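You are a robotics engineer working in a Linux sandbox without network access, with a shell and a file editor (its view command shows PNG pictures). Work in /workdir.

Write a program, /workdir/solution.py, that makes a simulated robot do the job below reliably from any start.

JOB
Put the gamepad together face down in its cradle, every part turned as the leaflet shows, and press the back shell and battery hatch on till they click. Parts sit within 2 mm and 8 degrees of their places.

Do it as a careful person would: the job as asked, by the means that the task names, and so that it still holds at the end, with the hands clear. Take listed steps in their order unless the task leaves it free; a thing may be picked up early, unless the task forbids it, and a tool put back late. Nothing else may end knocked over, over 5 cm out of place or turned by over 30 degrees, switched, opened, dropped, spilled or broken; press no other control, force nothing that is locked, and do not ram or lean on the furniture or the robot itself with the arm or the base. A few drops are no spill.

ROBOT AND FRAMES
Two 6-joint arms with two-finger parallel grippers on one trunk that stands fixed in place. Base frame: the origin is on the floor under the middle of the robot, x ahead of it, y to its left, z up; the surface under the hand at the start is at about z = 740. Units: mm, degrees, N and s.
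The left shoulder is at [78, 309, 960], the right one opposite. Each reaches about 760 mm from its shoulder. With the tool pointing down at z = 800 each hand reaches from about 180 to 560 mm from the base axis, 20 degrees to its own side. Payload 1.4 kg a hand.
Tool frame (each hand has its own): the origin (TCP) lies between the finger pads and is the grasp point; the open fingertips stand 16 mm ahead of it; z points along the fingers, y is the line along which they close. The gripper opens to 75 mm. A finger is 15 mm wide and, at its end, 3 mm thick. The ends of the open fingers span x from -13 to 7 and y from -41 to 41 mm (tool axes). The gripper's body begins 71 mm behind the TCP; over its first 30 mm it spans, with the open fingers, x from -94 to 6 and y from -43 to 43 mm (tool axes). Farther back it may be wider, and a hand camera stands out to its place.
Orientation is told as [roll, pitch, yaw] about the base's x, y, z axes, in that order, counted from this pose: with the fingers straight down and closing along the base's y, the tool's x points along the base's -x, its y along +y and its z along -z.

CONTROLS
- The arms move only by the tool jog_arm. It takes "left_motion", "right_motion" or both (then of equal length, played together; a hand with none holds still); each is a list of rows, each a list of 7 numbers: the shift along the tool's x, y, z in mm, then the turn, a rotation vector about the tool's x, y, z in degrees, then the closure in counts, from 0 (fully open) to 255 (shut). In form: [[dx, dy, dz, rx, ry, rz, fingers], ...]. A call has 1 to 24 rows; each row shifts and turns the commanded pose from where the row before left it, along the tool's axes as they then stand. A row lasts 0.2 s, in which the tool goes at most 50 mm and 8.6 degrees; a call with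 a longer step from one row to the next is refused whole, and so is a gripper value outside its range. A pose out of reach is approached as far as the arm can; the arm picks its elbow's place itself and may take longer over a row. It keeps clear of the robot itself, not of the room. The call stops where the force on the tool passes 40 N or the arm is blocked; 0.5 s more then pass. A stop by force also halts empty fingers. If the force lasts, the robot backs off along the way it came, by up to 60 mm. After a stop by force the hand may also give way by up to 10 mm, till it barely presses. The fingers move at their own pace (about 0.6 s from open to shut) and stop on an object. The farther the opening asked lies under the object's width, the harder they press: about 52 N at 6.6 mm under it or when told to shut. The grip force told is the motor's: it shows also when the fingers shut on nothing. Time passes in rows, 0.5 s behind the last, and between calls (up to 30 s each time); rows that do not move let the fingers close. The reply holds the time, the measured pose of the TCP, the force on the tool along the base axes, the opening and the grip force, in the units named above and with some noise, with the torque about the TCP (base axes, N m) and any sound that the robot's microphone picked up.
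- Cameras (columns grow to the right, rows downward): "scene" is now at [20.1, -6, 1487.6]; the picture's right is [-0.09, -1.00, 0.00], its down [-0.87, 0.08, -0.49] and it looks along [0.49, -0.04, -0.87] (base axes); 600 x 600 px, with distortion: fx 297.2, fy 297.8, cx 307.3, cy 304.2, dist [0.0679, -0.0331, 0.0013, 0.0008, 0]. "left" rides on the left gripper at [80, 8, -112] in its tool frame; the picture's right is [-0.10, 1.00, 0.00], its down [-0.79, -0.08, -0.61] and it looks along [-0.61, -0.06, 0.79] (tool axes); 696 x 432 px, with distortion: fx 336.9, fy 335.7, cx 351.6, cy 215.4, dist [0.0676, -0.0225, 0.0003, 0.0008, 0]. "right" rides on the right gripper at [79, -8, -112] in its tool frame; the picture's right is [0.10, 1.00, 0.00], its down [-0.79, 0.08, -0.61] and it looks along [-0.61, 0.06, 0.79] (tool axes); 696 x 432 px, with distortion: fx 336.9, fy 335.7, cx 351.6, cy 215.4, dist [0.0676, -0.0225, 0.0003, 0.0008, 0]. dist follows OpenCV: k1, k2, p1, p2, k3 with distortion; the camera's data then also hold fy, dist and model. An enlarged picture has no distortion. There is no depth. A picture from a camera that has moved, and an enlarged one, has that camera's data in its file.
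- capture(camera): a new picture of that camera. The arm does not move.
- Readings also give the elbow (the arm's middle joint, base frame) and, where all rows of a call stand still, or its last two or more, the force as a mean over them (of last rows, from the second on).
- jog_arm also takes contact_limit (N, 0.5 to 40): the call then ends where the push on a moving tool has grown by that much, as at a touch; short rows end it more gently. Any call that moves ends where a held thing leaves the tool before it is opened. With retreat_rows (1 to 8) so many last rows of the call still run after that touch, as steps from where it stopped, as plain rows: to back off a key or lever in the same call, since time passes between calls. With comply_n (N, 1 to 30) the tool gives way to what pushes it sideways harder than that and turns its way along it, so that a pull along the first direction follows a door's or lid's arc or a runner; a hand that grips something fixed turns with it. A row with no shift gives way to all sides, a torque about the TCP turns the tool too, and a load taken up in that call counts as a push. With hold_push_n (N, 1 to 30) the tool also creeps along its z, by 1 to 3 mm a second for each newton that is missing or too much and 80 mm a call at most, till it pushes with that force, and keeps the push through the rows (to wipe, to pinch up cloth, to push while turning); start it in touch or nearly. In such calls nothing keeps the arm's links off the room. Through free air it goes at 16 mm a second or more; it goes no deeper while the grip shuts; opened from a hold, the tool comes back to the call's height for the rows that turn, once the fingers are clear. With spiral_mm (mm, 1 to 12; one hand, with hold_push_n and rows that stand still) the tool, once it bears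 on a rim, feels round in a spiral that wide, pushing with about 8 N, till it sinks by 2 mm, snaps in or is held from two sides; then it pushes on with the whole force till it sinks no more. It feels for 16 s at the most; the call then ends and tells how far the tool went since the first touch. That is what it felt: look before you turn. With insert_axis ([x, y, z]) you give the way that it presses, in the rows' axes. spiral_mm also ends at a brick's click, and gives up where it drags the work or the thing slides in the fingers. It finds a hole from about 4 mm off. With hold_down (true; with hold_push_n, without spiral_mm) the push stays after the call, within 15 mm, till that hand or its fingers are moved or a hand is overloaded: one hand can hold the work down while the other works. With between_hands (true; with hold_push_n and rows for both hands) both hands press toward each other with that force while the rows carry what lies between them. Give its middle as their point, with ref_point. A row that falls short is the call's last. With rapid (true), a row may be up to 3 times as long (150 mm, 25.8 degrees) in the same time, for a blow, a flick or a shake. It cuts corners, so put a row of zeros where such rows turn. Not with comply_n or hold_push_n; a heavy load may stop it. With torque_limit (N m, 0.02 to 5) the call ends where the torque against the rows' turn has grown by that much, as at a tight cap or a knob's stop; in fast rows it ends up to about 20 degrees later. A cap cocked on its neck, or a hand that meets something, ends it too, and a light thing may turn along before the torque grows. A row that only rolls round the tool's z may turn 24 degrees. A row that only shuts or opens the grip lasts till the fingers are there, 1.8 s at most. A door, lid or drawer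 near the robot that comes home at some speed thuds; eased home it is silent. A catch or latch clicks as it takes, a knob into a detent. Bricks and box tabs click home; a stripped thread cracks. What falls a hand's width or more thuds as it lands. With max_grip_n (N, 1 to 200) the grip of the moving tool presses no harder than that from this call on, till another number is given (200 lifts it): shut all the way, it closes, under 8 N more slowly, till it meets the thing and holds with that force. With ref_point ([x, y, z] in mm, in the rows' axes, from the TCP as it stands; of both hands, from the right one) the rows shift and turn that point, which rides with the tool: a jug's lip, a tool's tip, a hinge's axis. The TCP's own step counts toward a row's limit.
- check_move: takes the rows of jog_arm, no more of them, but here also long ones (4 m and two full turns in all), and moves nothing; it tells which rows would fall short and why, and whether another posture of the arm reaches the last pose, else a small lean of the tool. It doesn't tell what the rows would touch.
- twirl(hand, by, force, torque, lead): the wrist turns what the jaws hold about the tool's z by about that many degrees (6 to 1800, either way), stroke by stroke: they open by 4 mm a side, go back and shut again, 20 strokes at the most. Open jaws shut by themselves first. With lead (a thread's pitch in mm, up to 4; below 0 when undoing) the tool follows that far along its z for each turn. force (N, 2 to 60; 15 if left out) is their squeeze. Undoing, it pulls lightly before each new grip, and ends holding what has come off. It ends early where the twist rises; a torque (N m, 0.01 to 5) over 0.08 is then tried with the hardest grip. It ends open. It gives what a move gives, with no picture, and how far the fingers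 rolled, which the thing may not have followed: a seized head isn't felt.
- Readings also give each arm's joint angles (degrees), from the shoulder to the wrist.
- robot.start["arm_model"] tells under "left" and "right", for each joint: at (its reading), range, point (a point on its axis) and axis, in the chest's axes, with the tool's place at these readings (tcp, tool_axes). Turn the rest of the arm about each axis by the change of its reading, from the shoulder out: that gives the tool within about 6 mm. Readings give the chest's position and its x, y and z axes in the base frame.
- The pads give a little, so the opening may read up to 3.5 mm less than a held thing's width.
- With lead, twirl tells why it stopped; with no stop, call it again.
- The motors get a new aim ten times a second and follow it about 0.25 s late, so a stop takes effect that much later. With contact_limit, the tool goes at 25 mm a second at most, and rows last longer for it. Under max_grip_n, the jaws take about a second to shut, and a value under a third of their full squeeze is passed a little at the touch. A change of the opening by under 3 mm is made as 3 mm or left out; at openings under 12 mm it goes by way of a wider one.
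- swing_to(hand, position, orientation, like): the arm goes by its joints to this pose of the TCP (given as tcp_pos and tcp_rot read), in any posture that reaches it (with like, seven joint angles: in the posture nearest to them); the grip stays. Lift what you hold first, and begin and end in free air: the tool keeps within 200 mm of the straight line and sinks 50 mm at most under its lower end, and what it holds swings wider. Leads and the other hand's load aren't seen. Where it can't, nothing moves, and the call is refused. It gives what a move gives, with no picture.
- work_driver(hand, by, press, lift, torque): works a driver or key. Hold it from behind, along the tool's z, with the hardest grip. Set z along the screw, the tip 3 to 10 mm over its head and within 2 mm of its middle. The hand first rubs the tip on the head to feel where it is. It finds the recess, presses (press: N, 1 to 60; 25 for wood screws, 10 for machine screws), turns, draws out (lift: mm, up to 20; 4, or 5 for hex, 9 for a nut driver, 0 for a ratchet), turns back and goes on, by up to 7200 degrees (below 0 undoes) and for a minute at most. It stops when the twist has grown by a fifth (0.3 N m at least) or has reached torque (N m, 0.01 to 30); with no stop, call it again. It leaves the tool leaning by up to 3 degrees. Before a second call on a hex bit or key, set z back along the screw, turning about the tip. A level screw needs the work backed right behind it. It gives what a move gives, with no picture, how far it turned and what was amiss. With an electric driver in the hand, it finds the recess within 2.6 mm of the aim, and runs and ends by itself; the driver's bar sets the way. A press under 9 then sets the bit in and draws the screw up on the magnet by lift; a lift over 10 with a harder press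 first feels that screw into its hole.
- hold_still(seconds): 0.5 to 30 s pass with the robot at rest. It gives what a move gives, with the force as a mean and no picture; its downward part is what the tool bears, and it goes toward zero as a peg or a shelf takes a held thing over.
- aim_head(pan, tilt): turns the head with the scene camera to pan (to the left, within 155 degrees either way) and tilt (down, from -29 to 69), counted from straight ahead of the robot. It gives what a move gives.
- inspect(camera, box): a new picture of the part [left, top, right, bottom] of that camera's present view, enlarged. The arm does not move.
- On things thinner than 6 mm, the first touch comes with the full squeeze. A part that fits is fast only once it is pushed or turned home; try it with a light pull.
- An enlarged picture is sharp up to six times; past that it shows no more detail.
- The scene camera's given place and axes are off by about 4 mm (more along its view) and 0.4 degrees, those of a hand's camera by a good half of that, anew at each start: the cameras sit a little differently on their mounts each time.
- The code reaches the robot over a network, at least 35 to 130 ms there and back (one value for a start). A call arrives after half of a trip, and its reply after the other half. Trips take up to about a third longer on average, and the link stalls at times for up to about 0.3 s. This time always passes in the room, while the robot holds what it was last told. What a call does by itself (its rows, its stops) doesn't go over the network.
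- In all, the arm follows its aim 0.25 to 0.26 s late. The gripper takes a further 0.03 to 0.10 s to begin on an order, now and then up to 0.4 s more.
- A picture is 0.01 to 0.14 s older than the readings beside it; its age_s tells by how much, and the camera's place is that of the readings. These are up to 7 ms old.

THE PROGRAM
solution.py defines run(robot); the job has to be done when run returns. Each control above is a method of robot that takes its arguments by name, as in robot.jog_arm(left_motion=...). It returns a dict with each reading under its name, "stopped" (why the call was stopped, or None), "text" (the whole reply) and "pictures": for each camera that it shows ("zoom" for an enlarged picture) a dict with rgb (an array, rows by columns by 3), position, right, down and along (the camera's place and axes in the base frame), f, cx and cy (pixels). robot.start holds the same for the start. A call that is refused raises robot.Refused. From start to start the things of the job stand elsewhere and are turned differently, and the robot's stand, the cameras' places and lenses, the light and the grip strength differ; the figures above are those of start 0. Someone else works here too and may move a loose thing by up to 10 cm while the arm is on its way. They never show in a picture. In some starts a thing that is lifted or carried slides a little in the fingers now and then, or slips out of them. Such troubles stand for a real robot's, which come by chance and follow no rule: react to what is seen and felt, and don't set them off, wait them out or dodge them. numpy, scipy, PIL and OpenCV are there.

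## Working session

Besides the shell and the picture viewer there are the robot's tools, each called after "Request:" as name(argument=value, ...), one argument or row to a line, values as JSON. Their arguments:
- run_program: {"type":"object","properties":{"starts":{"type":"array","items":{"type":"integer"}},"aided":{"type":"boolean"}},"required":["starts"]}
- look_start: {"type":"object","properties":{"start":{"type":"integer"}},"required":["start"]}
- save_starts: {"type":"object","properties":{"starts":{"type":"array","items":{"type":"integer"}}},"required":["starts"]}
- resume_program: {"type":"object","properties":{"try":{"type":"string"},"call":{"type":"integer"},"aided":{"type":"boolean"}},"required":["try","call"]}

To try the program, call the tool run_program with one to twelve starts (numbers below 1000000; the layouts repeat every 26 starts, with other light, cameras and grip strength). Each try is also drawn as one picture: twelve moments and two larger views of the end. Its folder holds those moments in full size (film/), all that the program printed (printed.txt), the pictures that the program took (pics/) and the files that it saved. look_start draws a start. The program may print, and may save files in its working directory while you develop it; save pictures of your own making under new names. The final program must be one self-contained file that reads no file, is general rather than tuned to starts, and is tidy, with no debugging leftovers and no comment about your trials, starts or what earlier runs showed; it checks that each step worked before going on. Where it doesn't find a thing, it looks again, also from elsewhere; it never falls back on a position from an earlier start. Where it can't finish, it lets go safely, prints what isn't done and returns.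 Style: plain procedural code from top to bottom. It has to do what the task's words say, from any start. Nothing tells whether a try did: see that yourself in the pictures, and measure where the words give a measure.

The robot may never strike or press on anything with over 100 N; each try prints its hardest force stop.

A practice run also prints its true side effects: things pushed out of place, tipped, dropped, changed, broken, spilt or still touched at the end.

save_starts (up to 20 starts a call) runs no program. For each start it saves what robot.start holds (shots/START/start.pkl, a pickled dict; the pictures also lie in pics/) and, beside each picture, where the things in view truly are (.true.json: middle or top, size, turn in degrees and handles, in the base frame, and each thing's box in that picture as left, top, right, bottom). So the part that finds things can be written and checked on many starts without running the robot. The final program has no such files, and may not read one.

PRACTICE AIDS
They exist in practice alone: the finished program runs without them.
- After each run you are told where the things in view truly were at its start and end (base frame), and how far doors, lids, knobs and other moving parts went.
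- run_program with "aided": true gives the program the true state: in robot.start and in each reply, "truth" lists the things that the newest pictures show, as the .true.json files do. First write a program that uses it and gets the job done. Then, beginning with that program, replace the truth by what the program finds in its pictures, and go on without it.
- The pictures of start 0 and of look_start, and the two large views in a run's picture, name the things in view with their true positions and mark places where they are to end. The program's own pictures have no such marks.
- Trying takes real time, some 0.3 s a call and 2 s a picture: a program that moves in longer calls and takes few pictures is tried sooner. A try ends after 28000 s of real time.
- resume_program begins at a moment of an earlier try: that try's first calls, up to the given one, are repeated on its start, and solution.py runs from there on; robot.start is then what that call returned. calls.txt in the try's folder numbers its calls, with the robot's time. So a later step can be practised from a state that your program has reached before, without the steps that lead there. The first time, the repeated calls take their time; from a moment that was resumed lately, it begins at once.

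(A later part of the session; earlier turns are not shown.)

```bash
cd /workdir; cat src/h_map.py src/j_plan.py src/k_move.py; cat dev/r1.py
```

```text
# ---------------------------------------------------------------- height map of everything in the way

MAP_X, MAP_Y = np.arange(0, 1000), np.arange(-750, 750)
LOOSE, PLACED, MISTAKEN, TRIED = [], [], [], []
CRADLE = shape([prism(OUTLINE, -3, 12)])
TRUNK = shape([prism(rectangle(100, 0, 130, 900), 880, 902)])


def mat_fixtures():
    """The mat with what is built onto it, in the cradle's frame: solid pieces, and the holes in them."""
    pieces = [prism(rectangle(33, 0, 299, 700), -20, -9), prism(rectangle(-38.5, 160, 110, 70, 5), -20, -1)]
    pieces += [prism(rectangle(x, 240, 19, 26, 4), -20, -0.5) for x in (-28.5, -73.5)]
    pieces += [prism(rectangle(x + i, -150 + j, 3, 7), -20, -5.5)
               for x in (-23.5, 18.5) for i in (-7, 7) for j in (-17, 17)]
    pieces += [prism(circle(x, y, 5, 12), -20, 7)
               for x, y in ((-20, 87.6), (-20, -87.6), (-78, 62), (-78, -62), (-39, 0), (37, 0))]
    plinths = ((76.5, 155, -12, 28, 28), (76.5, 225, 8, 28, 28), (141.5, 195, -8, 18, 30), (126.5, -35, 4, 36, 112))
    pieces += [solid(carry(at(x, y, -10.5, yaw), block((0, 0, 0), (a, b, 17)))) for x, y, yaw, a, b in plinths]
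    holes = [circle(x, y, 5.5, 12) for x, y in ((-78.5, 140), (-78.5, 180), (-38.5, 140), (-38.5, 180), (1.5, 180))]
    return pieces, holes + [rectangle(x, 240, 5.5, 12.5) for x in (-28.5, -73.5)]


FIXTURES = shape(mat_fixtures()[0] + [prism(rectangle(0, 0, 62, 150), -8, -0.7)])


def stamp(heights, pieces, T):
    """Raise a map to the top of convex pieces."""
    for piece in pieces:
        corners, planes = carry(T, piece['points'])[:, :2] - [MAP_X[0], MAP_Y[0]], piece['planes'] @ inv(T)
        rows, columns = (slice(max(int(a) - 1, 0), max(int(b) + 2, 0)) for a, b in zip(corners.min(0), corners.max(0)))
        planes = np.float32(planes - [0, 0, 0, 0.4] * norm(planes[:, :2])[:, None])
        x, y = np.float32(MAP_X[rows, None, None]), np.float32(MAP_Y[columns, None])
        rising = planes[:, 2] > 1e-4
        z = -(x * planes[:, 0] + y * planes[:, 1] + planes[:, 3]) / np.where(rising, planes[:, 2], np.minimum(planes[:, 2], -1e-4))
        top, bottom = z[..., rising].min(-1), z[..., ~rising].max(-1)
        heights[rows, columns] = np.maximum(heights[rows, columns], np.where(top >= bottom, top, 0))


def fill(heights, outline, T, z):
    corners = carry(T, level(outline, 0))[:, 1::-1] - [MAP_Y[0], MAP_X[0]]
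    cv2.fillPoly(heights, [np.int32(corners.round())], float(z))


def height_at(heights, points):
    rows = np.clip(points[..., 0] - (MAP_X[0] - 0.5), 0, len(MAP_X) - 1).astype(np.int32)
    columns = np.clip(points[..., 1] - (MAP_Y[0] - 0.5), 0, len(MAP_Y) - 1).astype(np.int32)
    return heights[rows, columns]


def map_station():
    """The maps of what does not move: 'floor' is what a part can lie on, 'lowest' the lowest floor close
    by, and 'fixed' adds what else is in the way."""
    cradle, (pieces, holes) = STATION['cradle'], mat_fixtures()
    floor = np.full((len(MAP_X), len(MAP_Y)), TABLE, np.float32)
    stamp(floor, pieces, cradle)
    for hole in holes:
        fill(floor, hole, cradle, MAT)
    fill(floor, OUTLINE, cradle, PLATE)
    fixed = floor.copy()
    for hole in SHELL['holes']:
        fill(floor, hole, cradle, PLATE - 7)
    cables, cloth, wall = rectangle(290, 520, 400, 315), rectangle(380, -480, 270, 200), rectangle(0, -800, 2000, 400)
    for outline, z in ((cables, 756), (cloth, 810), (wall, 1500)):
        fill(fixed, outline, cradle, z)
    fixed[MAP_X < 170] = 920
    STATION.update(floor=floor, lowest=-widened(-floor, 5), fixed=fixed)


def widened(heights, radius):
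    return cv2.dilate(heights, cv2.getStructuringElement(cv2.MORPH_ELLIPSE if radius < 5 else cv2.MORPH_RECT,
                                                         (2 * radius + 1,) * 2))


def obstacle_map(target=None, present=True):
    """All obstacles, with or without a target. The leaflet leans back behind the mat and the target."""
    heights, others = STATION['fixed'].copy(), np.zeros_like(STATION['fixed'])
    stamp(heights, SHELL['solids'], STATION['shell'])
    for part in PLACED:
        stamp(heights, part['kind']['model']['solids'], STATION['shell'] @ part['pose'])
    for part in LOOSE:
        if present or part is not target:
            stamp(heights if part is target else others, part['kind']['model']['solids'], part['pose'])
    foot = STATION['cradle'][0, 3] + 238
    if target:
        foot = max(foot, carry(target['pose'], target['kind']['skin'])[:, 0].max() + 8)
    leaflet = np.float32(np.minimum(TABLE + 3 * (MAP_X - foot), 1030))
    return np.maximum(np.maximum(heights, widened(others, 1)), leaflet[:, None])


def lift_needed(heights, tools, points, opening=0):
    """How far each tool pose has to rise for these points of it to be over the map."""
    tools, opening = np.float32(tools).reshape(-1, 4, 4), np.float32(opening).reshape(-1, 1)
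    axes = np.concatenate([tools[:, :3, :3], tools[:, :3, 1:2] * opening[..., None] / 2], 2)[..., :points.shape[1]]
    lifts = []
    for k in range(0, len(tools), 1000):
        world = np.float32(points) @ axes[k:k + 1000].transpose(0, 2, 1) + tools[k:k + 1000, None, :3, 3]
        lifts.append((height_at(heights, world) - world[..., 2]).max(1))
    return np.concatenate(lifts) if lifts else np.zeros(0)


# ---------------------------------------------------------------- choosing grasps

HOVER, REGRASP = 30, 5
STAGING_AREAS = np.array([(390, 230), (370, 0), (390, -230)])


def clearance_maps(heights):
    return heights, widened(heights, 2), widened(heights, 6)


def gap_for(width, spare):
    return np.clip(width + spare, 13, 75)


def slant(tools):
    """The angle between the vertical and the camera's sight of the fingertips."""
    return np.degrees(np.arccos(np.clip(-tools[..., 2, :3] @ SIGHT, -1, 1)))


def effort(hand, tools, openings, slack, drop, maps):
    """How unwelcome each tool pose is, and how far it must rise to clear its surroundings. It may rise by
    `slack` along the part, and by `drop` more if the part is let go that much early."""
    size, tools = tools.shape[:-2], tools.reshape(-1, 4, 4)
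    openings, slack = (np.broadcast_to(values, size).ravel() for values in (openings, slack))
    costs, lifts = np.full(len(tools), np.inf), np.zeros(len(tools))
    k = np.nonzero(tools[:, 2, 2] < -0.55)[0]
    q = joints_for(hand, tools[k])
    room = np.minimum(leeway(q), leeway(joints_for(hand, raised(tools[k], HOVER + 4))))
    k, strain = k[room > 3], 5 * np.exp(-room[room > 3] / 10) + ((70 - q[room > 3, 2]).clip(0) / 20) ** 2
    lift = lift_needed(maps[2], tools[k], BODY_POINTS, openings[k]) + 3
    k, strain, lift = (values[lift < slack[k] + drop + 2] for values in (k, strain, lift))
    lift = np.maximum(lift_needed(maps[0], tools[k], TIP_POINTS, openings[k]) + 0.6, lift.clip(0))
    crowding = np.clip(lift_needed(maps[1], tools[k], TIP_POINTS, openings[k]) + 0.6 - lift, 0, 5)
    lean, excess = np.degrees(np.arccos(np.clip(-tools[k, 2, 2], -1, 1))), lift - slack[k] - drop
    costs[k] = ((lean / 35) ** 2 + (slant(tools[k]) / 50) ** 2 + strain + 0.25 * crowding + 0.12 * lift +
                0.2 * (lift - slack[k]).clip(0) + np.where(excess > 2, np.inf, 3 * excess.clip(0)))
    lifts[k] = np.minimum(lift, slack[k] + drop + 0.7)
    for T in (T for other, T in TRIED if other == hand):
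        costs += 4 * (norm(tools[:, :3, 3] - T[:3, 3]) < 20) * ((tools[:, :3, :3] * T[:3, :3]).sum((1, 2)) > 2.85)
    return costs.reshape(size), lifts.reshape(size)


def grasp_effort(hand, kind, poses, spare, drop, maps):
    """`effort` for each grasp of a part at a pose, or at each of several."""
    return effort(hand, poses[..., None, :, :] @ kind['grasps'], gap_for(kind['width'], spare), kind['slack'], drop, maps)


def held_effort(hand, poses, drop):
    """`effort` for the held part at each of these poses."""
    part = ARMS[hand]['held']
    tools = poses @ inv(part['in_hand'])
    return effort(hand, tools, gap_for(part['width'], 3.5), 0, drop, clearance_maps(obstacle_map()))


def poor_view(tools):
    return ((slant(tools) - 50).clip(0) / 5) ** 2


def seat_effort(hand, kind, seat, maps):
    """The effort of seating a part that is held with each grasp, turned whichever way is allowed."""
    costs, lifts = grasp_effort(hand, kind, seat, 3.5, kind['drop'], maps)
    costs += poor_view(seat @ kind['grasps'])
    best = np.take_along_axis(kind['twins'], costs[kind['twins']].argmin(0)[None], 0)[0]
    return costs[best], lifts[best]


def staging_poses(part, heights):
    """For each way a part can lie, free places on the mat near each arm, between them and near the part."""
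    kind = part['kind']
    spots = carry(STATION['cradle'], level(np.mgrid[-104:175:10, -335:340:10].reshape(2, -1).T, MAT - PLATE))
    uneven = widened(np.uint8(abs(heights - MAT) > 0.5), 3 if kind['model']['radius'] > 30 else 15)
    spots, poses = spots[height_at(uneven, spots) == 0], []
    for R in kind['lies']:
        skin = kind['skin'] @ R.T
        free = spots[height_at(uneven, spots[:, None] + skin[::1 if kind['model']['radius'] > 30 else 8]).max(1) == 0]
        if len(free):
            nearest = {norm(free[:, :2] - area).argmin() for area in [*STAGING_AREAS, part['pose'][:2, 3]]}
            poses += [frame(R, free[k] - [0, 0, skin[:, 2].min()]) for k in nearest]
    if not poses:
        raise Failure('there is no free place on the mat')
    return np.array(poses)


def stopovers(part, seat):
    """Poses in which a part can be put down to be gripped anew, the effort from each of them to its seat,
    and for each hand and grasp the least effort by way of them."""
    kind, maps = part['kind'], clearance_maps(obstacle_map(part, False))
    poses = staging_poses(part, maps[0])
    direct = {hand: seat_effort(hand, kind, seat, maps)[0] for hand in SIDE}
    takes, puts = {}, {}
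    for hand in SIDE:
        costs = grasp_effort(hand, kind, poses, 6, 0, maps)[0]
        takes[hand] = functools.reduce(np.minimum, (costs[:, twin] for twin in kind['twins']))
        turns_ = takes[hand].reshape(len(poses), -1, 72)
        puts[hand] = np.min([np.roll(turns_, k, 2) + 1.5 * abs(k) for k in range(-2, 3)], 0).reshape(len(poses), -1)
    onward = direct
    for _ in range(3):
        rests = REGRASP + np.min([(takes[hand] + kind['cost'] + onward[hand]).min(1) for hand in SIDE], 0)
        detour = {hand: (puts[hand] + rests[:, None]).min(0) for hand in SIDE}
        onward = {hand: np.minimum(direct[hand], detour[hand]) for hand in SIDE}
    return poses, rests, detour


def plan(part, seat):
    """The best way to pick a part up: the hand, the tool's pose, the part's width there, and whether the
    part can then go straight to its seat."""
    kind, options = part['kind'], []
    here, there = clearance_maps(obstacle_map(part)), clearance_maps(obstacle_map(part, False))
    tools, picks = part['pose'] @ kind['grasps'], {}
    for hand in SIDE:
        roomy, tight = (grasp_effort(hand, kind, part['pose'], spare, 0, here) for spare in (6, 3.5))
        costs, lifts = np.where(roomy[0] < tight[0] + 4, roomy, (tight[0] + 4, tight[1]))
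        way = np.nan_to_num(abs(joints_for(hand, tools) - ARMS[hand]['q']).max(1))
        picks[hand] = costs + kind['cost'] + 0.8 * np.tanh(way / 40), lifts
        onward, higher = seat_effort(hand, kind, seat, there)
        options.append((picks[hand][0] + onward, np.maximum(lifts, np.minimum(higher, kind['slack'])), hand, True))
    if min(option[0].min() for option in options) > REGRASP + 5:
        detour = stopovers(part, seat)[2]
        options += [(picks[hand][0] + detour[hand], picks[hand][1], hand, False) for hand in SIDE]
    costs, lifts, hand, direct = min(options, key=lambda option: option[0].min())
    k = costs.argmin()
    if np.isinf(costs[k]):
        raise Failure(f'no grasp reaches the {part["name"]}')
    note('plan', part['name'], hand, direct, cost=costs[k], pick=picks[hand][0][k], lift=lifts[k], width=kind['width'][k], q=joints_for(hand, tools[k]), lean=np.degrees(np.arcsin(tools[k][2, :2])))
    return hand, raised(tools[k], lifts[k]), kind['width'][k], direct


# ---------------------------------------------------------------- moving about

def clearance(hand, tools, heights):
    """How far the hand, with what it holds, would have to rise to be over the map."""
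    arm, points = ARMS[hand], [BODY_POINTS, TIP_POINTS[::9]]
    if arm['held']:
        points.append(np.insert(carry(arm['held']['in_hand'], arm['held']['kind']['skin'][::3]), 3, 0, axis=1))
    return lift_needed(heights, tools, np.vstack(points), arm['opening'])


def overhead(hand, T, heights):
    """Joint angles from a pose straight up till it is over the map, as far as the arm reaches."""
    lift = max(clearance(hand, T, heights)[0], 0)
    steps = [h for h in (6, *range(16, 200, 16)) if h < lift + 8] if lift else []
    poses = itertools.takewhile(lambda P: leeway(joints_for(hand, P)) > 1, (raised(T, h) for h in steps))
    return [exact_joints(hand, P) for P in poses]


def travel(robot, hand, goal, target=None):
    """Rise clear of everything, cross over and come straight down to a pose."""
    arm, heights = ARMS[hand], widened(obstacle_map(target), 20) + 10
    if arm['astray']:
        steer(robot, hand, arm['motors'])
    up = [arm['q']] + overhead(hand, tool_pose(hand), heights)
    down = overhead(hand, goal, heights)[::-1] + [exact_joints(hand, goal)]
    way = norm(offset(forward(hand, up[-1]), forward(hand, down[0]))[:3])
    across = up[-1] + (down[0] - up[-1]) * easing(max(way / 30, abs(up[-1] - down[0]).max() / 5.2))
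    lifts = np.zeros(len(across))
    for _ in range(35):
        poses = [corrected(hand, q, arm['correction']) for q in across - np.outer(lifts, SHOULDER)]
        low = clearance(hand, poses, heights) > 3
        if not low.any():
            break
        lifts += low
    across[:, 1] -= np.minimum(np.maximum.accumulate(lifts), np.maximum.accumulate(lifts[::-1])[::-1])
    follow(robot, hand, up[1:] + list(across) + down, learn=True)


def park(robot, hand):
    """Take a hand up and out to its side, clear of the other hand and of the head camera's view."""
    if abs(PARKED[hand] - ARMS[hand]['q']).max() > 5:
        travel(robot, hand, corrected(hand, PARKED[hand], ARMS[hand]['correction']))


def visit(robot, hand, goal, target=None):
    """Travel with the other hand out of the way."""
    park(robot, 'left' if hand == 'right' else 'right')
    travel(robot, hand, goal, target)
def run(robot):
    try:
        if not restore():
            start_arms(robot); start_cameras(robot)
            for hand in SIDE: swing(robot, hand, PARKED[hand])
            note('shell', find_shell(robot), STATION['cradle'])
            for hand in SIDE:
                calibrate(robot, hand)
                swing(robot, hand, PARKED[hand])
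            survey(robot, KINDS)
        for name, seat in STEPS[len(PLACED):]:
            checkpoint(str(len(PLACED)))
            note('STEP', name)
            fit_part(robot, name, seat)
    except Failure as why:
        note('FAILED', why); print('FAILED', why)
    for hand in SIDE: park(robot, hand)
    note('final', view=snap(robot, 'scene', STATION['cradle'][:3, 3], 90))
```

```bash
cd /workdir; cat src/b_arm.py src/a_geometry.py
```

```text
# ---------------------------------------------------------------- arms

SIDE = {'left': 1, 'right': -1}
DOWN = np.diag([-1., 1, -1])
LOWEST = np.array([-148, -88, 16, -88, 2, -118.])
HIGHEST = np.array([148, 118, 175, 88, 178, 118.])
UPPER_ARM, FOREARM, WRIST_DROP, WRIST_TO_TCP = 264, (245, 0, 60), (0, 0, -74), (-44, 0, -166.3)
ARMS, SOUNDS = {}, []


class Failure(Exception):
    """A step that did not work."""


def chain(hand, q):
    """Tool pose at joint angles q, with a point on each joint's axis and that axis."""
    base = spin(2, q[0])
    first = np.array([60, 300. * SIDE[hand], 960])
    shoulder = first + base @ [20, 0, 0]
    elbow = shoulder + base @ spin(1, q[1]) @ [0, 0, UPPER_ARM]
    fourth = elbow + base @ spin(1, q[1] + q[2] - 90) @ FOREARM
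    link = base @ spin(1, q[1] + q[2] + q[3] - 180)
    wrist = fourth + link @ WRIST_DROP
    R = link @ spin(0, 90 - q[4]) @ spin(2, -q[5])
    points = np.array([first, shoulder, elbow, fourth, wrist, wrist])
    axes = np.array([[0, 0, 1], base[:, 1], base[:, 1], base[:, 1], -link[:, 0], -R[:, 2]])
    return frame(R @ DOWN, wrist + R @ WRIST_TO_TCP), points, axes


def forward(hand, q):
    return chain(hand, q)[0]


def inverse(hand, T):
    """Joint angles for a tool pose (or an array of them); NaN where the arm is too short."""
    R = T[..., :3, :3] @ DOWN
    wrist = T[..., :3, 3] - R @ WRIST_TO_TCP - [60, 300 * SIDE[hand], 960]
    pan = np.degrees(np.arctan2(wrist[..., 1], wrist[..., 0]))
    R = spin(2, -pan) @ R
    lean = np.degrees(np.arctan2(R[..., 0, 2], R[..., 2, 2]))
    R = spin(1, -lean) @ R
    roll = np.degrees(np.arctan2(-R[..., 1, 2], R[..., 2, 2]))
    twist = np.degrees(np.arctan2(R[..., 0, 1], R[..., 0, 0]))
    drop = spin(1, lean) @ WRIST_DROP
    out, up = norm(wrist[..., :2]) - 20 - drop[..., 0], wrist[..., 2] - drop[..., 2]
    fore = norm(FOREARM)
    cosine = (out ** 2 + up ** 2 - UPPER_ARM ** 2 - fore ** 2) / (2 * UPPER_ARM * fore)
    bend = np.arccos(np.where(abs(cosine) < 1, cosine, np.nan))
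    shoulder = np.degrees(np.arctan2(out, up) - np.arctan2(fore * np.sin(bend), UPPER_ARM + fore * np.cos(bend)))
    elbow = np.degrees(bend + np.arctan2(FOREARM[2], FOREARM[0]))
    return np.stack([pan, shoulder, elbow, lean + 180 - shoulder - elbow, 90 - roll, twist], -1)


def leeway(q, least_bend=28):
    """Degrees left to the nearest joint limit; negative out of reach. A nearly straight arm is unsteady."""
    return np.nan_to_num(np.minimum(np.minimum(q - LOWEST, HIGHEST - q).min(-1), q[..., 2] - least_bend), nan=-99)


def jacobian(hand, q, point):
    """Shift of a point that rides on the tool, and turn of the tool, per degree of each joint."""
    _, points, axes = chain(hand, q)
    return np.vstack([np.radians(np.cross(axes, point - points)).T, axes.T])


def load(hand, q):
    """Rough torque of the arm's own weight on each joint, N m."""
    T, points, axes = chain(hand, q)
    centres = np.vstack([points[0], (points[1:4] + points[2:5]) / 2, points[4], carry(T, [-40, 0, -100])])
    masses = np.triu(np.tile([0, 1.47, 0.98, 0.47, 0.4, 0.7], (6, 1)))
    moment = masses @ centres - masses.sum(1)[:, None] * points
    return (axes * np.cross(moment, [0, 0, -9.81e-3])).sum(1)


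def tool(point, yaw, pitch):
    """Tool pose with the fingers down, turned by yaw and leaning forward by pitch."""
    return frame(spin(2, yaw) @ spin(1, -pitch) @ DOWN, point)


def told_pose(position, angles):
    return frame(Rotation.from_euler('xyz', angles, degrees=True).as_matrix() @ DOWN, position)


def read_pose(reply, hand):
    return told_pose(reply[hand + '_tcp_pos'], reply[hand + '_tcp_rot'])


def told_camera(picture):
    u, _, vt = np.linalg.svd(np.c_[picture['right'], picture['down'], picture['along']])
    return frame(u @ vt, picture['position'])


# The motors' readings differ from the true pose. The correction holds each joint's offset and its give
# under load, and a shift and turn of the arm's base and of the tool.
OFFSET, GIVE, BASE, TIP = (slice(k, k + 6) for k in (0, 6, 12, 18))
USUAL_CORRECTION = np.r_[np.zeros(6), 0, 0.038, 0.058, 0.455, 0.95, 0.77, 0, 0, -1.7, 0, -1.07, 0, -1.2, 0, -0.5, 0, -0.1, 0]
CORRECTION_SPREAD = np.r_[0.8, 0.6, 0.5, 2.8, 2.8, 2.8, 0.001, 0.007, 0.02, 0.08, 0.1, 0.1,
                          11, 6, 1.5, 0.25, 0.35, 0.01, 0.5, 0.9, 0.4, 0.15, 0.15, 0.01]
BACKLASH = np.array([0.2, 0, 0, 0, 0.08, 0.08])
SHOULDER = np.eye(6)[1]


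def start_arms(robot):
    for hand in SIDE:
        T = read_pose(robot.start, hand)
        ARMS[hand] = dict(aim=T, q=inverse(hand, T), motors=inverse(hand, T), trim=np.tile(-0.4 * SHOULDER, (2, 1)),
                          astray=False, closure=0, opening=robot.start[hand + '_grip_width'], held=None,
                          reply=robot.start, correction=USUAL_CORRECTION,
                          told_mount=inv(T) @ told_camera(robot.start['pictures'][hand]))
        ARMS[hand]['mount'] = ARMS[hand]['told_mount']


def track(hand, T):
    """Take over a reading of the motors. The joints trail them by their backlash."""
    arm, motors = ARMS[hand], inverse(hand, T)
    if not np.isnan(motors).any():
        arm.update(motors=motors, q=np.clip(arm['q'], motors - BACKLASH, motors + BACKLASH))


def ends(hand, correction):
    """The correction's transforms at the arm's base and at the tool."""
    foot = at(60, 300 * SIDE[hand], 960)
    return shifted(foot, correction[BASE]) @ inv(foot), shifted(at(), correction[TIP])


def corrected(hand, q, correction):
    base, tip = ends(hand, correction)
    return base @ forward(hand, q + correction[OFFSET] + correction[GIVE] * load(hand, q)) @ tip


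def tool_pose(hand):
    return corrected(hand, ARMS[hand]['q'], ARMS[hand]['correction'])


def joints_for(hand, T):
    """Joint angles that bring the tool truly to T (or to an array of poses), but for the load."""
    correction = ARMS[hand]['correction']
    base, tip = ends(hand, correction)
    return inverse(hand, inv(base) @ T @ inv(tip)) - correction[OFFSET]


def exact_joints(hand, T):
    q = joints_for(hand, T)
    if leeway(q, 0) < 0:
        raise Failure('a pose is out of reach')
    give = ARMS[hand]['correction'][GIVE]
    return q - give * load(hand, q - give * load(hand, q))


def take_reply(hand, reply):
    """Note where a move has ended. Tells whether it ran as told; if not, the commanded pose is in doubt."""
    arm, T = ARMS[hand], read_pose(reply, hand)
    track(hand, T)
    arm.update(reply=reply, opening=reply[hand + '_grip_width'])
    SOUNDS.extend(line for line in reply['text'].splitlines() if line.startswith('heard'))
    if reply['stopped'] or 'out of reach' in reply['text']:
        arm.update(aim=T, astray=True)
    return arm['aim'] is not T


def command(robot, hand, aims, **options):
    """Send joint commands as rows, rounded as the robot rounds them. Tells whether all of them ran."""
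    arm = ARMS[hand]
    for first in range(0, len(aims), 24):
        rows = []
        for q in aims[first:first + 24]:
            step = inv(arm['aim']) @ forward(hand, np.clip(q, LOWEST, HIGHEST))
            shift, turn = step[:3, 3].round(1), rotvec(step[:3, :3]).round(2)
            arm['aim'] = arm['aim'] @ frame(rotation(turn), shift)
            rows.append([*shift.tolist(), *turn.tolist(), arm['closure']])
        if not take_reply(hand, robot.jog_arm(**{hand + '_motion': rows}, **options)):
            return False
    return True


def steer(robot, hand, q):
    """Go to joint angles close by with an absolute command, which makes the commanded pose known again.
    Tells whether the robot did so."""
    arm, T = ARMS[hand], forward(hand, q + ARMS[hand]['trim'].mean(0))
    position, angles = T[:3, 3].round(1), Rotation.from_matrix(T[:3, :3] @ DOWN).as_euler('xyz', degrees=True).round(2)
    try:
        reply = robot.swing_to(hand=hand, position=position.tolist(), orientation=angles.tolist(),
                               like=list(arm['reply'][hand + '_joint angles']))
    except robot.Refused:
        return False
    arm.update(aim=told_pose(position, angles), astray=False)
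    return take_reply(hand, reply)


def in_rows(hand, aims):
    """Fill in commands so that no step is longer than a row may be."""
    rows = []
    for last, q in zip(aims, aims[1:]):
        change = offset(forward(hand, q), forward(hand, last))
        count = int(max(norm(change[:3]) / 47, norm(change[3:]) / 8.1)) + 1
        rows += list(np.linspace(last, q, count + 1)[1:])
    return rows


def lead(hand, q, way):
    """How far each joint's command must be ahead of it to move it that way (+1 or -1)."""
    friction = np.array([0.3, 0.42, 0.6, 0.4, 0.62, 0.5]) + [0, 0.09, 0, 0.15, 0, 0] * abs(load(hand, q))
    return way * (friction + BACKLASH) + np.where(way > 0, *ARMS[hand]['trim'])


def follow(robot, hand, path, learn=False):
    """Go through a list of joint angles and end gently. A joint that moves is led by its friction; one
    that does not is commanded to the middle of its friction, so that it stays put."""
    arm = ARMS[hand]
    reached = turned = arm['q']
    aims, aim, way = [inverse(hand, arm['aim'])], arm['motors'] + arm['trim'].mean(0), np.zeros(6)
    for q in path:
        step = q - reached
        moved = (abs(step) > 0.05) | (way * step > 0)
        turned = np.where(moved & (way * step < 0), reached, turned)
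        way, reached = np.where(moved, np.sign(step), way), np.where(moved, q, reached)
        ahead = np.maximum(way * (q + lead(hand, q, way)), way * aims[-1] + 0.7 * abs(step))
        aim = np.where(moved, way * ahead, aim)
        aims.append(aim)
    aims[-1:] = [aims[-2] + (aim - aims[-2]) * share for share in (0.5, 0.85, 1, 1)]
    arm['q'] = turned
    if not command(robot, hand, in_rows(hand, aims)):
        raise Failure('the arm was stopped')
    if learn:
        miss = np.clip(path[-1] - arm['q'], -0.5, 0.5) * (way * (arm['q'] - turned) > 0.6)
        arm['trim'] += 0.15 * miss * [way > 0, way < 0]


def straight(hand, goals, pace):
    """Joint angles that take the tool in straight lines through poses, `pace` mm a row."""
    path, T = [], tool_pose(hand)
    for goal in goals:
        change = offset(goal, T)
        count = int(max(norm(change[:3]) / pace, norm(change[3:]) / 5)) + 1
        path += [exact_joints(hand, shifted(T, change * k / count)) for k in range(1, count + 1)]
        T = goal
    return path


def glide(robot, hand, goals, pace, learn=False):
    follow(robot, hand, straight(hand, goals, pace), learn)


def fine_step(hand, goal, local, weights):
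    """The joint steps that take a point on the tool to its place at a goal close by. They use the
    shoulder and as few other joints as will do, since each joint that starts to slip adds scatter."""
    arm, T = ARMS[hand], tool_pose(hand)
    point, correction = carry(T, local), arm['correction']
    J = jacobian(hand, arm['q'] + correction[OFFSET], carry(inv(ends(hand, correction)[0]), point)) * weights[:, None]
    wish = np.r_[carry(goal, local) - point, offset(goal, T)[3:]] * weights
    scatter = 0.03 + (J ** 2).sum(0) * np.array([0.15, 0, 0.11, 0.08, 0.08, 0.1]) ** 2
    options = []
    for used in itertools.product((0, 1), (1,), *[(0, 1)] * 4):
        K = J * used
        steps = np.linalg.solve(K.T @ K + 0.01 * np.eye(6), K.T @ wish)
        options.append((((wish - K @ steps) ** 2).sum() + scatter @ used + 0.01 * steps @ steps, steps))
    note('  step', wish / weights, left=np.sqrt(options[0][0]), steps=min(options, key=lambda option: option[0])[1])
    return min(options, key=lambda option: option[0])[1]


def line_up(robot, hand, goal, local, weights, tries=5):
    """Nudge the arm till its shoulder alone can finish a small move. Gives the shoulder's step for that."""
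    steps = fine_step(hand, goal, local, weights)
    while tries and abs(steps * (1 - SHOULDER)).max() > 0.05:
        follow(robot, hand, [ARMS[hand]['q'] + steps * (1 - SHOULDER)])
        steps, tries = fine_step(hand, goal, local, weights), tries - 1
    return steps[1]


def dip(robot, hand, angle):
    """Move by the shoulder alone, which keeps the tool on an exact arc."""
    follow(robot, hand, list(ARMS[hand]['q'] + np.linspace(0, angle * SHOULDER, int(abs(angle) / 0.25) + 2)[1:]))


def arc_step(hand, T, height):
    """The shoulder's step that lifts the tool by a height from a pose."""
    return -np.degrees(height / norm(T[:2, 3] - [80, 300 * SIDE[hand]])) * SHOULDER


def on_arc(hand, T, height):
    """The pose that is so much higher than T on the shoulder's arc."""
    return corrected(hand, exact_joints(hand, T) + arc_step(hand, T, height), ARMS[hand]['correction'])


def way_up(hand, height):
    """Joint angles that lift the tool straight up as far as the arm reaches, and from there by the shoulder."""
    T = tool_pose(hand)
    reach = max(h for h in np.linspace(0, height, 7) if h == 0 or leeway(joints_for(hand, raised(T, h)), 25) > 0)
    path = straight(hand, [raised(T, min(reach, height / 6)), raised(T, reach)], 12) if reach else [ARMS[hand]['q']]
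    return path + [path[-1] + arc_step(hand, T, h) for h in np.arange(6, height - reach + 5, 6)]


def rise(robot, hand, height):
    follow(robot, hand, way_up(hand, height))


def set_fingers(robot, hand, opening, rows=1, **options):
    ARMS[hand]['closure'] = int(np.clip(round(255 * (1 - opening / 75)), 0, 255))
    command(robot, hand, [inverse(hand, ARMS[hand]['aim'])] * rows, **options)


"""Assemble the gamepad in its cradle, in the leaflet's order.

Parts are found by fitting shape models to the edges in camera pictures. Each arm is first
calibrated on the front shell. Every part is then picked up, measured in the fingers against the
shell, lowered into its place and checked there. Units are mm and degrees; poses are 4x4 matrices.
"""
import functools
import itertools

import cv2
import numpy as np
from scipy.optimize import least_squares
from scipy.spatial import ConvexHull, cKDTree
from scipy.spatial.transform import Rotation


# ---------------------------------------------------------------- geometry

def spin(axis, angle):
    """Rotation (or an array of them) about axis 0, 1 or 2."""
    c, s = np.cos(np.radians(angle)), np.sin(np.radians(angle))
    i, j = (axis + 1) % 3, (axis + 2) % 3
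    R = np.zeros(np.shape(angle) + (3, 3))
    R[..., axis, axis], R[..., i, i], R[..., j, j], R[..., i, j], R[..., j, i] = 1, c, c, -s, s
    return R


def frame(R, p=(0, 0, 0)):
    T = np.zeros(np.shape(R)[:-2] + (4, 4))
    T[..., :3, :3], T[..., :3, 3], T[..., 3, 3] = R, p, 1
    return T


def at(x=0, y=0, z=0, yaw=0):
    return frame(spin(2, yaw), (x, y, z))


def inv(T):
    return np.linalg.inv(T)


def carry(T, points):
    return np.asarray(points, float) @ T[:3, :3].T + T[:3, 3]


def norm(v):
    return np.linalg.norm(v, axis=-1)


def rotation(vector):
    return Rotation.from_rotvec(vector, degrees=True).as_matrix()


def rotvec(R):
    return Rotation.from_matrix(R).as_rotvec(degrees=True)


def shifted(T, change):
    """T moved by change[:3] and turned about its own origin by change[3:], both in world axes."""
    return frame(rotation(change[3:]) @ T[:3, :3], T[:3, 3] + change[:3])


def offset(T, origin):
    """The change that `shifted` needs to make T from origin."""
    return np.r_[T[:3, 3] - origin[:3, 3], rotvec(T[:3, :3] @ origin[:3, :3].T)]


def raised(T, height):
    return at(z=height) @ T
```

```bash
cd /workdir; cat src/f_vision.py; cat dev/hook.py; cat dev/off.py
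```

```text
# ---------------------------------------------------------------- pictures and fitting

def project(view, points):
    local = (np.atleast_2d(points) - view['pose'][:3, 3]) @ view['pose'][:3, :3]
    return local[:, :2] / np.maximum(local[:, 2:], 1) * view['f'] + view['centre']


def rays(view, pixels):
    x = (np.atleast_2d(pixels) - view['centre']) / view['f']
    return np.c_[x, np.ones(len(x))] @ view['pose'][:3, :3].T


def on_level(view, pixels, z):
    d = rays(view, pixels)
    return view['pose'][:3, 3] + d * (z - view['pose'][2, 3]) / d[:, 2:]


def snap(robot, camera, points, margin=0):
    """An enlarged picture that holds these points with a margin in mm round them."""
    lens = STATION['lens', camera]
    pose = tool_pose(camera) @ ARMS[camera]['mount'] if camera in SIDE else STATION['head']
    local = carry(inv(pose), np.atleast_2d(points))
    x = local[:, :2] / np.maximum(local[:, 2:], 20)
    pixels = x * (1 + lens['dist'][0] * np.minimum((x ** 2).sum(1), 1))[:, None] * lens['f'] + [lens['cx'], lens['cy']]
    size = lens['size']
    span = np.ptp(pixels, axis=0) + 2 * margin * lens['f'] / max(local[:, 2].mean(), 20)
    span = size * np.clip((span / size).max(), 1 / 6, 0.8)
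    corner = np.clip((pixels.min(0) + pixels.max(0) - span) / 2, 0, size - span)
    picture = robot.inspect(camera=camera, box=[int(v) for v in np.r_[corner, corner + span]])['pictures']['zoom']
    view = dict(camera=camera, pose=told_camera(picture), f=picture['f'], size=size, blockers=[],
                centre=np.array([picture['cx'], picture['cy']]), rgb=np.asarray(picture['rgb']))
    if camera in SIDE:
        arm = ARMS[camera]
        track(camera, view['pose'] @ inv(arm['told_mount']))
        view.update(q=arm['q'], pose=tool_pose(camera) @ arm['mount'], opening=arm['opening'],
                    blockers=[(gripper(arm['opening']), tool_pose(camera))])
    return view


def smooth(view):
    if 'smooth' not in view:
        view['smooth'] = cv2.GaussianBlur(np.float32(view['rgb']), (0, 0), 0.9)
    return view['smooth']


def sample(image, pixels):
    pixels = np.float32(pixels).reshape(len(pixels), -1, 2)
    return cv2.remap(image, pixels, None, cv2.INTER_LINEAR, borderMode=cv2.BORDER_REPLICATE)


def in_sight(model, T, view, points, others):
    """Which points of a model show in the picture."""
    pixels = project(view, carry(T, points))
    seen = ((pixels > 3) & (pixels < view['size'] - 4)).all(1)
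    eye = view['pose'][:3, 3]
    for body, pose, shrink in [(model, T, 0.12)] + [(body, pose, -0.5) for body, pose in view['blockers'] + list(others)]:
        toward, aside = T[:3, 3] - eye, pose[:3, 3] - eye
        if seen.any() and norm(np.cross(toward / norm(toward), aside)) < 1.3 * (model['radius'] + body['radius']):
            back = inv(pose)
            seen[seen] = ~hidden(body, carry(back @ T, points[seen]), carry(back, eye), shrink)
    return seen


def edge_points(model, T, view, others=(), gap=6, most=500):
    """Points along the model's visible edges, and the edges' directions, in the model's frame."""
    eye, edges = carry(inv(T), view['pose'][:3, 3]), model['edges']
    sight = eye - edges[:, :3]
    first, second = (sight * edges[:, 6:9]).sum(1) > 0, (sight * edges[:, 9:12]).sum(1) > 0
    edges = edges[(first != second) | (first & (edges[:, 12] > 0.7 * (view['f'] > 5 * norm(eye))))]
    a, b = project(view, carry(T, edges[:, :3])), project(view, carry(T, edges[:, 3:6]))
    inside = (np.maximum(a, b) > 0).all(1) & (np.minimum(a, b) < view['size']).all(1)
    edges, lengths = edges[inside], np.minimum(norm(a - b)[inside], 2000)
    ends = np.cumsum(lengths)
    gap = max(gap, lengths.sum() / most / 2)
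    marks = np.arange(gap / 2, lengths.sum(), gap)
    k = np.searchsorted(ends, marks)
    edges, along = edges[k], edges[k, 3:6] - edges[k, :3]
    points = edges[:, 3:6] - along * ((ends[k] - marks) / lengths[k])[:, None]
    seen = in_sight(model, T, view, points, others)
    for i in np.nonzero(seen & (edges[:, 13] > 0))[0]:
        mouth = points[i] + (eye - points[i]) * edges[i, 13] / (eye[2] - points[i, 2])
        seen[i] = any(cv2.pointPolygonTest(hole, (mouth[0], mouth[1]), True) > 0.3 for hole in model['holes'])
    return points[seen], (along / norm(along)[:, None])[seen]


def edge_normals(view, points, directions):
    pixels = project(view, points)
    along = project(view, points + 0.1 * directions) - pixels
    return pixels, along[:, ::-1] * [1, -1] / (norm(along)[:, None] + 1e-9)


def find_edges(view, pixels, normals, reach):
    """Where the picture has edges across each point's normal, and how clear they are (0 to 1)."""
    steps = np.arange(-reach - 1, reach + 2)[None, :, None] * normals[:, None]
    profile = sum(sample(smooth(view), (pixels + k * normals[:, ::-1] * [1, -1])[:, None] + steps) for k in (-2, 0, 2)) / 3
    slope = norm(profile[:, 2:] - profile[:, :-2]) / 2
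    a, b, c = slope[:, :-2], slope[:, 1:-1], slope[:, 2:]
    peak = (b > a) & (b >= c)
    contrast = np.maximum(b - 0.4 * np.median(slope) - 0.2, 0) / (profile[:, 2:-2].mean(2) + 25)
    places = np.arange(1 - reach, reach) + peak * 0.5 * (a - c) / np.minimum(a - 2 * b + c, -1e-6)
    return places, peak * contrast / (contrast + 0.035)


def belief(*spreads, axes=np.eye(3), pivot=(0, 0, 0)):
    """Information matrix from the standard deviations along three axes and of the turns about them."""
    root = np.kron(np.eye(2), axes) / spreads
    root[3:, :3] = np.radians(np.cross(pivot, root[:3, :3].T)).T
    return root @ root.T


def fit(model, T, views, prior, others=(), reaches=(10, 5, 2.5), expected=None, gap=6):
    """Refine a pose on the pictures' edges. Gives the pose, the share of the model's edges that the
    pictures bear out, and the information matrix."""
    expected = T if expected is None else expected
    for reach in reaches:
        found = []
        for view in views:
            points, directions = edge_points(model, T, view, others, gap)
            if len(points) > 5:
                pixels, normals = edge_normals(view, carry(T, points), directions @ T[:3, :3].T)
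                found.append((view, points, pixels, normals, *find_edges(view, pixels, normals, int(reach) + 4)))
        if not found:
            return expected, 0, prior
        for step in (2, 2.5, 3.2, 4):
            information, pull, support = prior.copy(), -prior @ offset(T, expected), []
            for view, points, pixels, normals, places, clarity in found:
                world = carry(T, points)
                now, R = project(view, world), view['pose'][:3, :3]
                depth = (world - view['pose'][:3, 3]) @ R[:, 2]
                slope = np.c_[normals * view['f'], -((now - view['centre']) * normals).sum(1)] @ R.T / depth[:, None]
                J = np.c_[slope, np.radians(np.cross(world - T[:3, 3], slope))]
                grain = np.hypot(0.8, 0.08 * view['f'] / depth.mean())
                spread = max(reach / step, grain)
                misses = places - ((now - pixels) * normals).sum(1)[:, None]
                weights = clarity * np.exp(-0.5 * (misses / spread) ** 2)
                best = np.arange(len(points)), weights.argmax(1)
                weight = weights[best] / (2 * spread ** 2 + (0.5 * view['f'] / depth) ** 2)
                information += J.T @ (J * weight[:, None])
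                pull += J.T @ (weight * misses[best])
                support.append((clarity * np.exp(-0.5 * (misses / (1.6 * grain)) ** 2)).max(1))
            T = shifted(T, np.linalg.solve(information, pull))
    return T, np.concatenate(support).mean(), information


def edge_map(view, scale):
    """Edge direction (as a doubled angle) and clarity for each pixel of a reduced picture."""
    if ('edges', scale) not in view:
        image = cv2.resize(np.log(smooth(view) + 25), None, fx=1 / scale, fy=1 / scale, interpolation=cv2.INTER_AREA)
        gx, gy = cv2.Sobel(image, -1, 1, 0) / 8, cv2.Sobel(image, -1, 0, 1) / 8
        xx, yy, xy = (gx * gx).sum(2), (gy * gy).sum(2), (gx * gy).sum(2)
        size = np.sqrt(xx + yy) + 1e-6
        view['edges', scale] = np.dstack([xx - yy, 2 * xy]) / (size * (size + 0.08))[..., None]
    return view['edges', scale]


def slide(model, T, view, reach, others=(), scale=2):
    """Shift a pose across the picture, by up to `reach` mm, to where its edges match best."""
    points, directions = edge_points(model, T, view, others, gap=2 * scale, most=120)
    if len(points) < 6:
        return T, 0
    eye = view['pose'][:3, 3]
    r = int(reach * view['f'] / norm(T[:3, 3] - eye) / scale) + 1
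    field = cv2.copyMakeBorder(edge_map(view, scale), *[r + 2] * 4, cv2.BORDER_CONSTANT)
    pixels, normals = edge_normals(view, carry(T, points), directions @ T[:3, :3].T)
    doubled = np.c_[normals[:, 0] ** 2 - normals[:, 1] ** 2, 2 * normals[:, 0] * normals[:, 1]].astype(np.float32)
    corners = np.round((pixels + 0.5) / scale - 0.5).astype(int) + 2
    votes = sum(field[v:v + 2 * r + 1, u:u + 2 * r + 1] @ d for (u, v), d in zip(corners, doubled)) / len(points)
    v, u = np.unravel_index(votes.argmax(), votes.shape)
    middle = pixels.mean(0)
    a, b = rays(view, [middle, middle + scale * np.array([u - r, v - r])])
    R = rotation(np.degrees(np.cross(a, b)) / norm(a) / norm(b))
    return frame(R, eye - R @ eye) @ T, votes[v, u]


# ---- development hook
import pickle, time, traceback
np.set_printoptions(precision=2, suppress=True, linewidth=220)
LOGF = open('notes.txt', 'w'); VIEWS = []; T0 = time.time(); NOTES = []; CALLS = [0]
def plain(view):
    v = {k: view[k] for k in ('camera', 'pose', 'f', 'size', 'centre', 'q', 'lash', 'opening', 'n', 'tool', 'call') if k in view}
    return v
def fmt(v):
    if isinstance(v, np.ndarray) and v.shape == (4, 4): return fmt(np.r_[v[:3, 3], rotvec(v[:3, :3])])
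    if isinstance(v, np.ndarray): return '[' + ' '.join(f'{x:.2f}'.rstrip('0').rstrip('.') for x in v.ravel()) + ']'
    if isinstance(v, (float, np.floating)): return f'{v:.2f}'
    return str(v)
def note(*words, view=None, items=(), **kw):
    names = {id(m): n for n, m in MODEL_NAMES().items()}
    if view is not None and 'n' in view: NOTES.append((view['n'], words, [(names.get(id(m)), T) for m, T in items]))
    print(f"c{CALLS[0]}", *map(fmt, words), *([f"#{view['n']}"] if view is not None and 'n' in view else []), *[f'{k}={fmt(v)}' for k, v in kw.items()], flush=True, file=LOGF)
def MODEL_NAMES():
    out = {'shell': SHELL, 'holes': SHELL_HOLES}
    for n, k in globals().get('KINDS', {}).items(): out[n] = k['model']
    return out
_snap = snap
def snap(robot, camera, *a, **kw):
    view = _snap(robot, camera, *a, **kw); view['n'] = len(VIEWS); view['call'] = CALLS[0]
    if camera in SIDE: view['tool'] = tool_pose(camera)
    VIEWS.append(plain(view)); return view
MOVES = []
_command = command
def command(robot, hand, aims, **kw):
    q0, a0 = ARMS[hand]['q'].copy(), inverse(hand, ARMS[hand]['aim'])
    ok = _command(robot, hand, aims, **kw); r = ARMS[hand]['reply']
    MOVES.append(dict(call=CALLS[0], hand=hand, q0=q0, a0=a0, aims=np.array(aims), q=ARMS[hand]['q'].copy(), motors=ARMS[hand]['motors'].copy(), force=r[hand + '_force'], moment=r[hand + '_moment'], joints=r[hand + '_joint angles'], t=r['t'], aim=ARMS[hand]['aim'].copy(), pose=read_pose(r, hand), opening=r[hand + '_grip_width'], tag=TAG[0]))
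    return ok
TAG = ['']
class Counted:
    def __init__(self, robot): self._r = robot; self.start = robot.start; self.Refused = robot.Refused; self.truth = []; self.log = []
    def __getattr__(self, name):
        def call(**kw):
            r = getattr(self._r, name)(**kw); CALLS[0] += 1
            if 'truth' in r: self.truth.append((CALLS[0], r['truth']))
            if r.get('stopped') or 'out of reach' in r.get('text', ''): note('STOPPED', r['stopped'], [l for l in r['text'].split('\n') if not l.startswith(('left_', 'right_', 'chest', 'head', 't:')) and 'allow a turn' not in l])
            elif name != 'inspect':
                extra = [l for l in r['text'].split('\n') if not l.startswith(('left_', 'right_', 'chest', 'head', 't:')) and 'allow a turn' not in l]
                if extra: note('TEXT', extra)
            return r
        return call
def checkpoint(name):
    strip = lambda p: p and {k: v for k, v in p.items() if k != 'kind'}
    pickle.dump(dict(call=CALLS[0], arms={h: dict(a, reply=None, held=strip(a['held'])) for h, a in ARMS.items()}, loose=[strip(p) for p in LOOSE], placed=[strip(p) for p in PLACED],
                     mistaken=MISTAKEN, station={k: v for k, v in STATION.items() if k not in ('floor', 'fixed', 'lowest')}), open(f'ck_{name}.pkl', 'wb'))
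def restore():
    import base64
    if 'RESUME' not in globals(): return False
    d = pickle.loads(base64.b64decode(RESUME)); full = lambda p: p and dict(p, kind=KINDS[p['name']])
    for h, a in d['arms'].items(): ARMS[h] = dict(a, held=full(a['held']))
    STATION.update(d['station']); map_station(); LOOSE[:] = map(full, d['loose']); PLACED[:] = map(full, d['placed']); MISTAKEN[:] = d['mistaken']; CALLS[0] = d['call']
    for p, (n, seat) in zip(PLACED, STEPS): p['pose'] = seat
    return True
_run = run
def run(robot):
    robot = Counted(robot)
    try: _run(robot)
    except Exception: traceback.print_exc(file=__import__('sys').stdout)
    finally:
        print('real', round(time.time() - T0), 'cpu', round(time.process_time()))
        pickle.dump(dict(moves=MOVES, views=VIEWS, notes=NOTES, truth=robot.truth, arms={h: {k: v for k, v in a.items() if k not in ('reply', 'held')} for h, a in ARMS.items()},
                         station={k: v for k, v in STATION.items() if k not in ('floor', 'fixed', 'lowest')}), open('log.pkl', 'wb'))
import os; os.environ['OMP_NUM_THREADS']=os.environ['OPENBLAS_NUM_THREADS']='1'
import lib, pickle, glob, json, sys, time
from lib import *
from mont import mont, gam
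np.set_printoptions(precision=2,suppress=True,linewidth=220)
for f in glob.glob('/workdir/pics/m*.png'): os.remove(f) if time.time()-os.path.getmtime(f)>45 else 0
def rundir(run): return run if run.startswith('/') else sorted(glob.glob(f'/workdir/runs/{run}*'))[0]
class Log:
    def __init__(s,run):
        s.dir=rundir(run); s.d=pickle.load(open(s.dir+'/log.pkl','rb')); s.views=s.d['views']; s.notes=s.d['notes']; s.files=sorted(glob.glob(s.dir+'/pics/*_zoom.png'),key=lambda f:int(os.path.basename(f).split('_')[0]))
    def __getitem__(s,n):
        v=dict(s.views[n]); v['rgb']=cv2.imread(s.files[n])[...,::-1].copy()
        v['blockers']=[(gripper(v['opening']),v['tool'])] if 'tool' in v else []
        return v
    def items(s,n):
        M={'shell':SHELL,'holes':SHELL_HOLES,**{k:v['model'] for k,v in getattr(lib,'KINDS',{}).items()}}
        return [(M[name],T) for m,w,its in s.notes if m==n for name,T in its if name in M]
    def restore(s):
        for h,a in s.d['arms'].items(): ARMS[h]=dict(a,held=None)
        STATION.update(s.d['station'])
def draw(view,items,g=0.7,others=(),im=None):
    im=gam(view['rgb'],g) if im is None else im; cols=[(255,0,0),(0,255,255),(255,255,0),(255,0,255)]
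    for k,(M,T) in enumerate(items):
        P,D=edge_points(M,T,view,others,gap=4,most=1200)
        if len(P):
            for u,v in project(view,carry(T,P)): cv2.circle(im,(int(round(u*16)),int(round(v*16))),8,cols[k%4],-1,cv2.LINE_AA,4)
    return im
def p6(T): return np.r_[T[:3,3],rotvec(T[:3,:3])]
def ortho(view,T,z,xr,yr,s=5,g=0.6,grid=10):
    """x up, y left"""
    xs=np.arange(xr[1],xr[0],-1/s); ys=np.arange(yr[1],yr[0],-1/s); Y,X=np.meshgrid(ys,xs)
    uv=project(view,carry(T,np.c_[X.ravel(),Y.ravel(),np.full(X.size,z)])).reshape(*X.shape,2).astype(np.float32)
    im=gam(cv2.remap(view['rgb'],uv,None,cv2.INTER_CUBIC),g)
    for x in range(int(np.ceil(xr[0]/grid))*grid,xr[1],grid):
        for y in range(int(np.ceil(yr[0]/grid))*grid,yr[1],grid):
            cv2.drawMarker(im,(int((yr[1]-y)*s),int((xr[1]-x)*s)),(255,0,0) if x and y else (0,255,255),cv2.MARKER_CROSS,5)
    return im
if __name__=='__main__':
    L=Log(sys.argv[1]); ids=[]
    for a in sys.argv[2].split(','): ids+=list(range(int(a.split('-')[0]),int(a.split('-')[-1])+1))
    cols=int(sys.argv[3]) if len(sys.argv)>3 else 3; sc=float(sys.argv[4]) if len(sys.argv)>4 else 0.66
    mont([draw(L[i],L.items(i) if len(sys.argv)<=5 else []) for i in ids],cols,sc=sc,labels=ids)
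```

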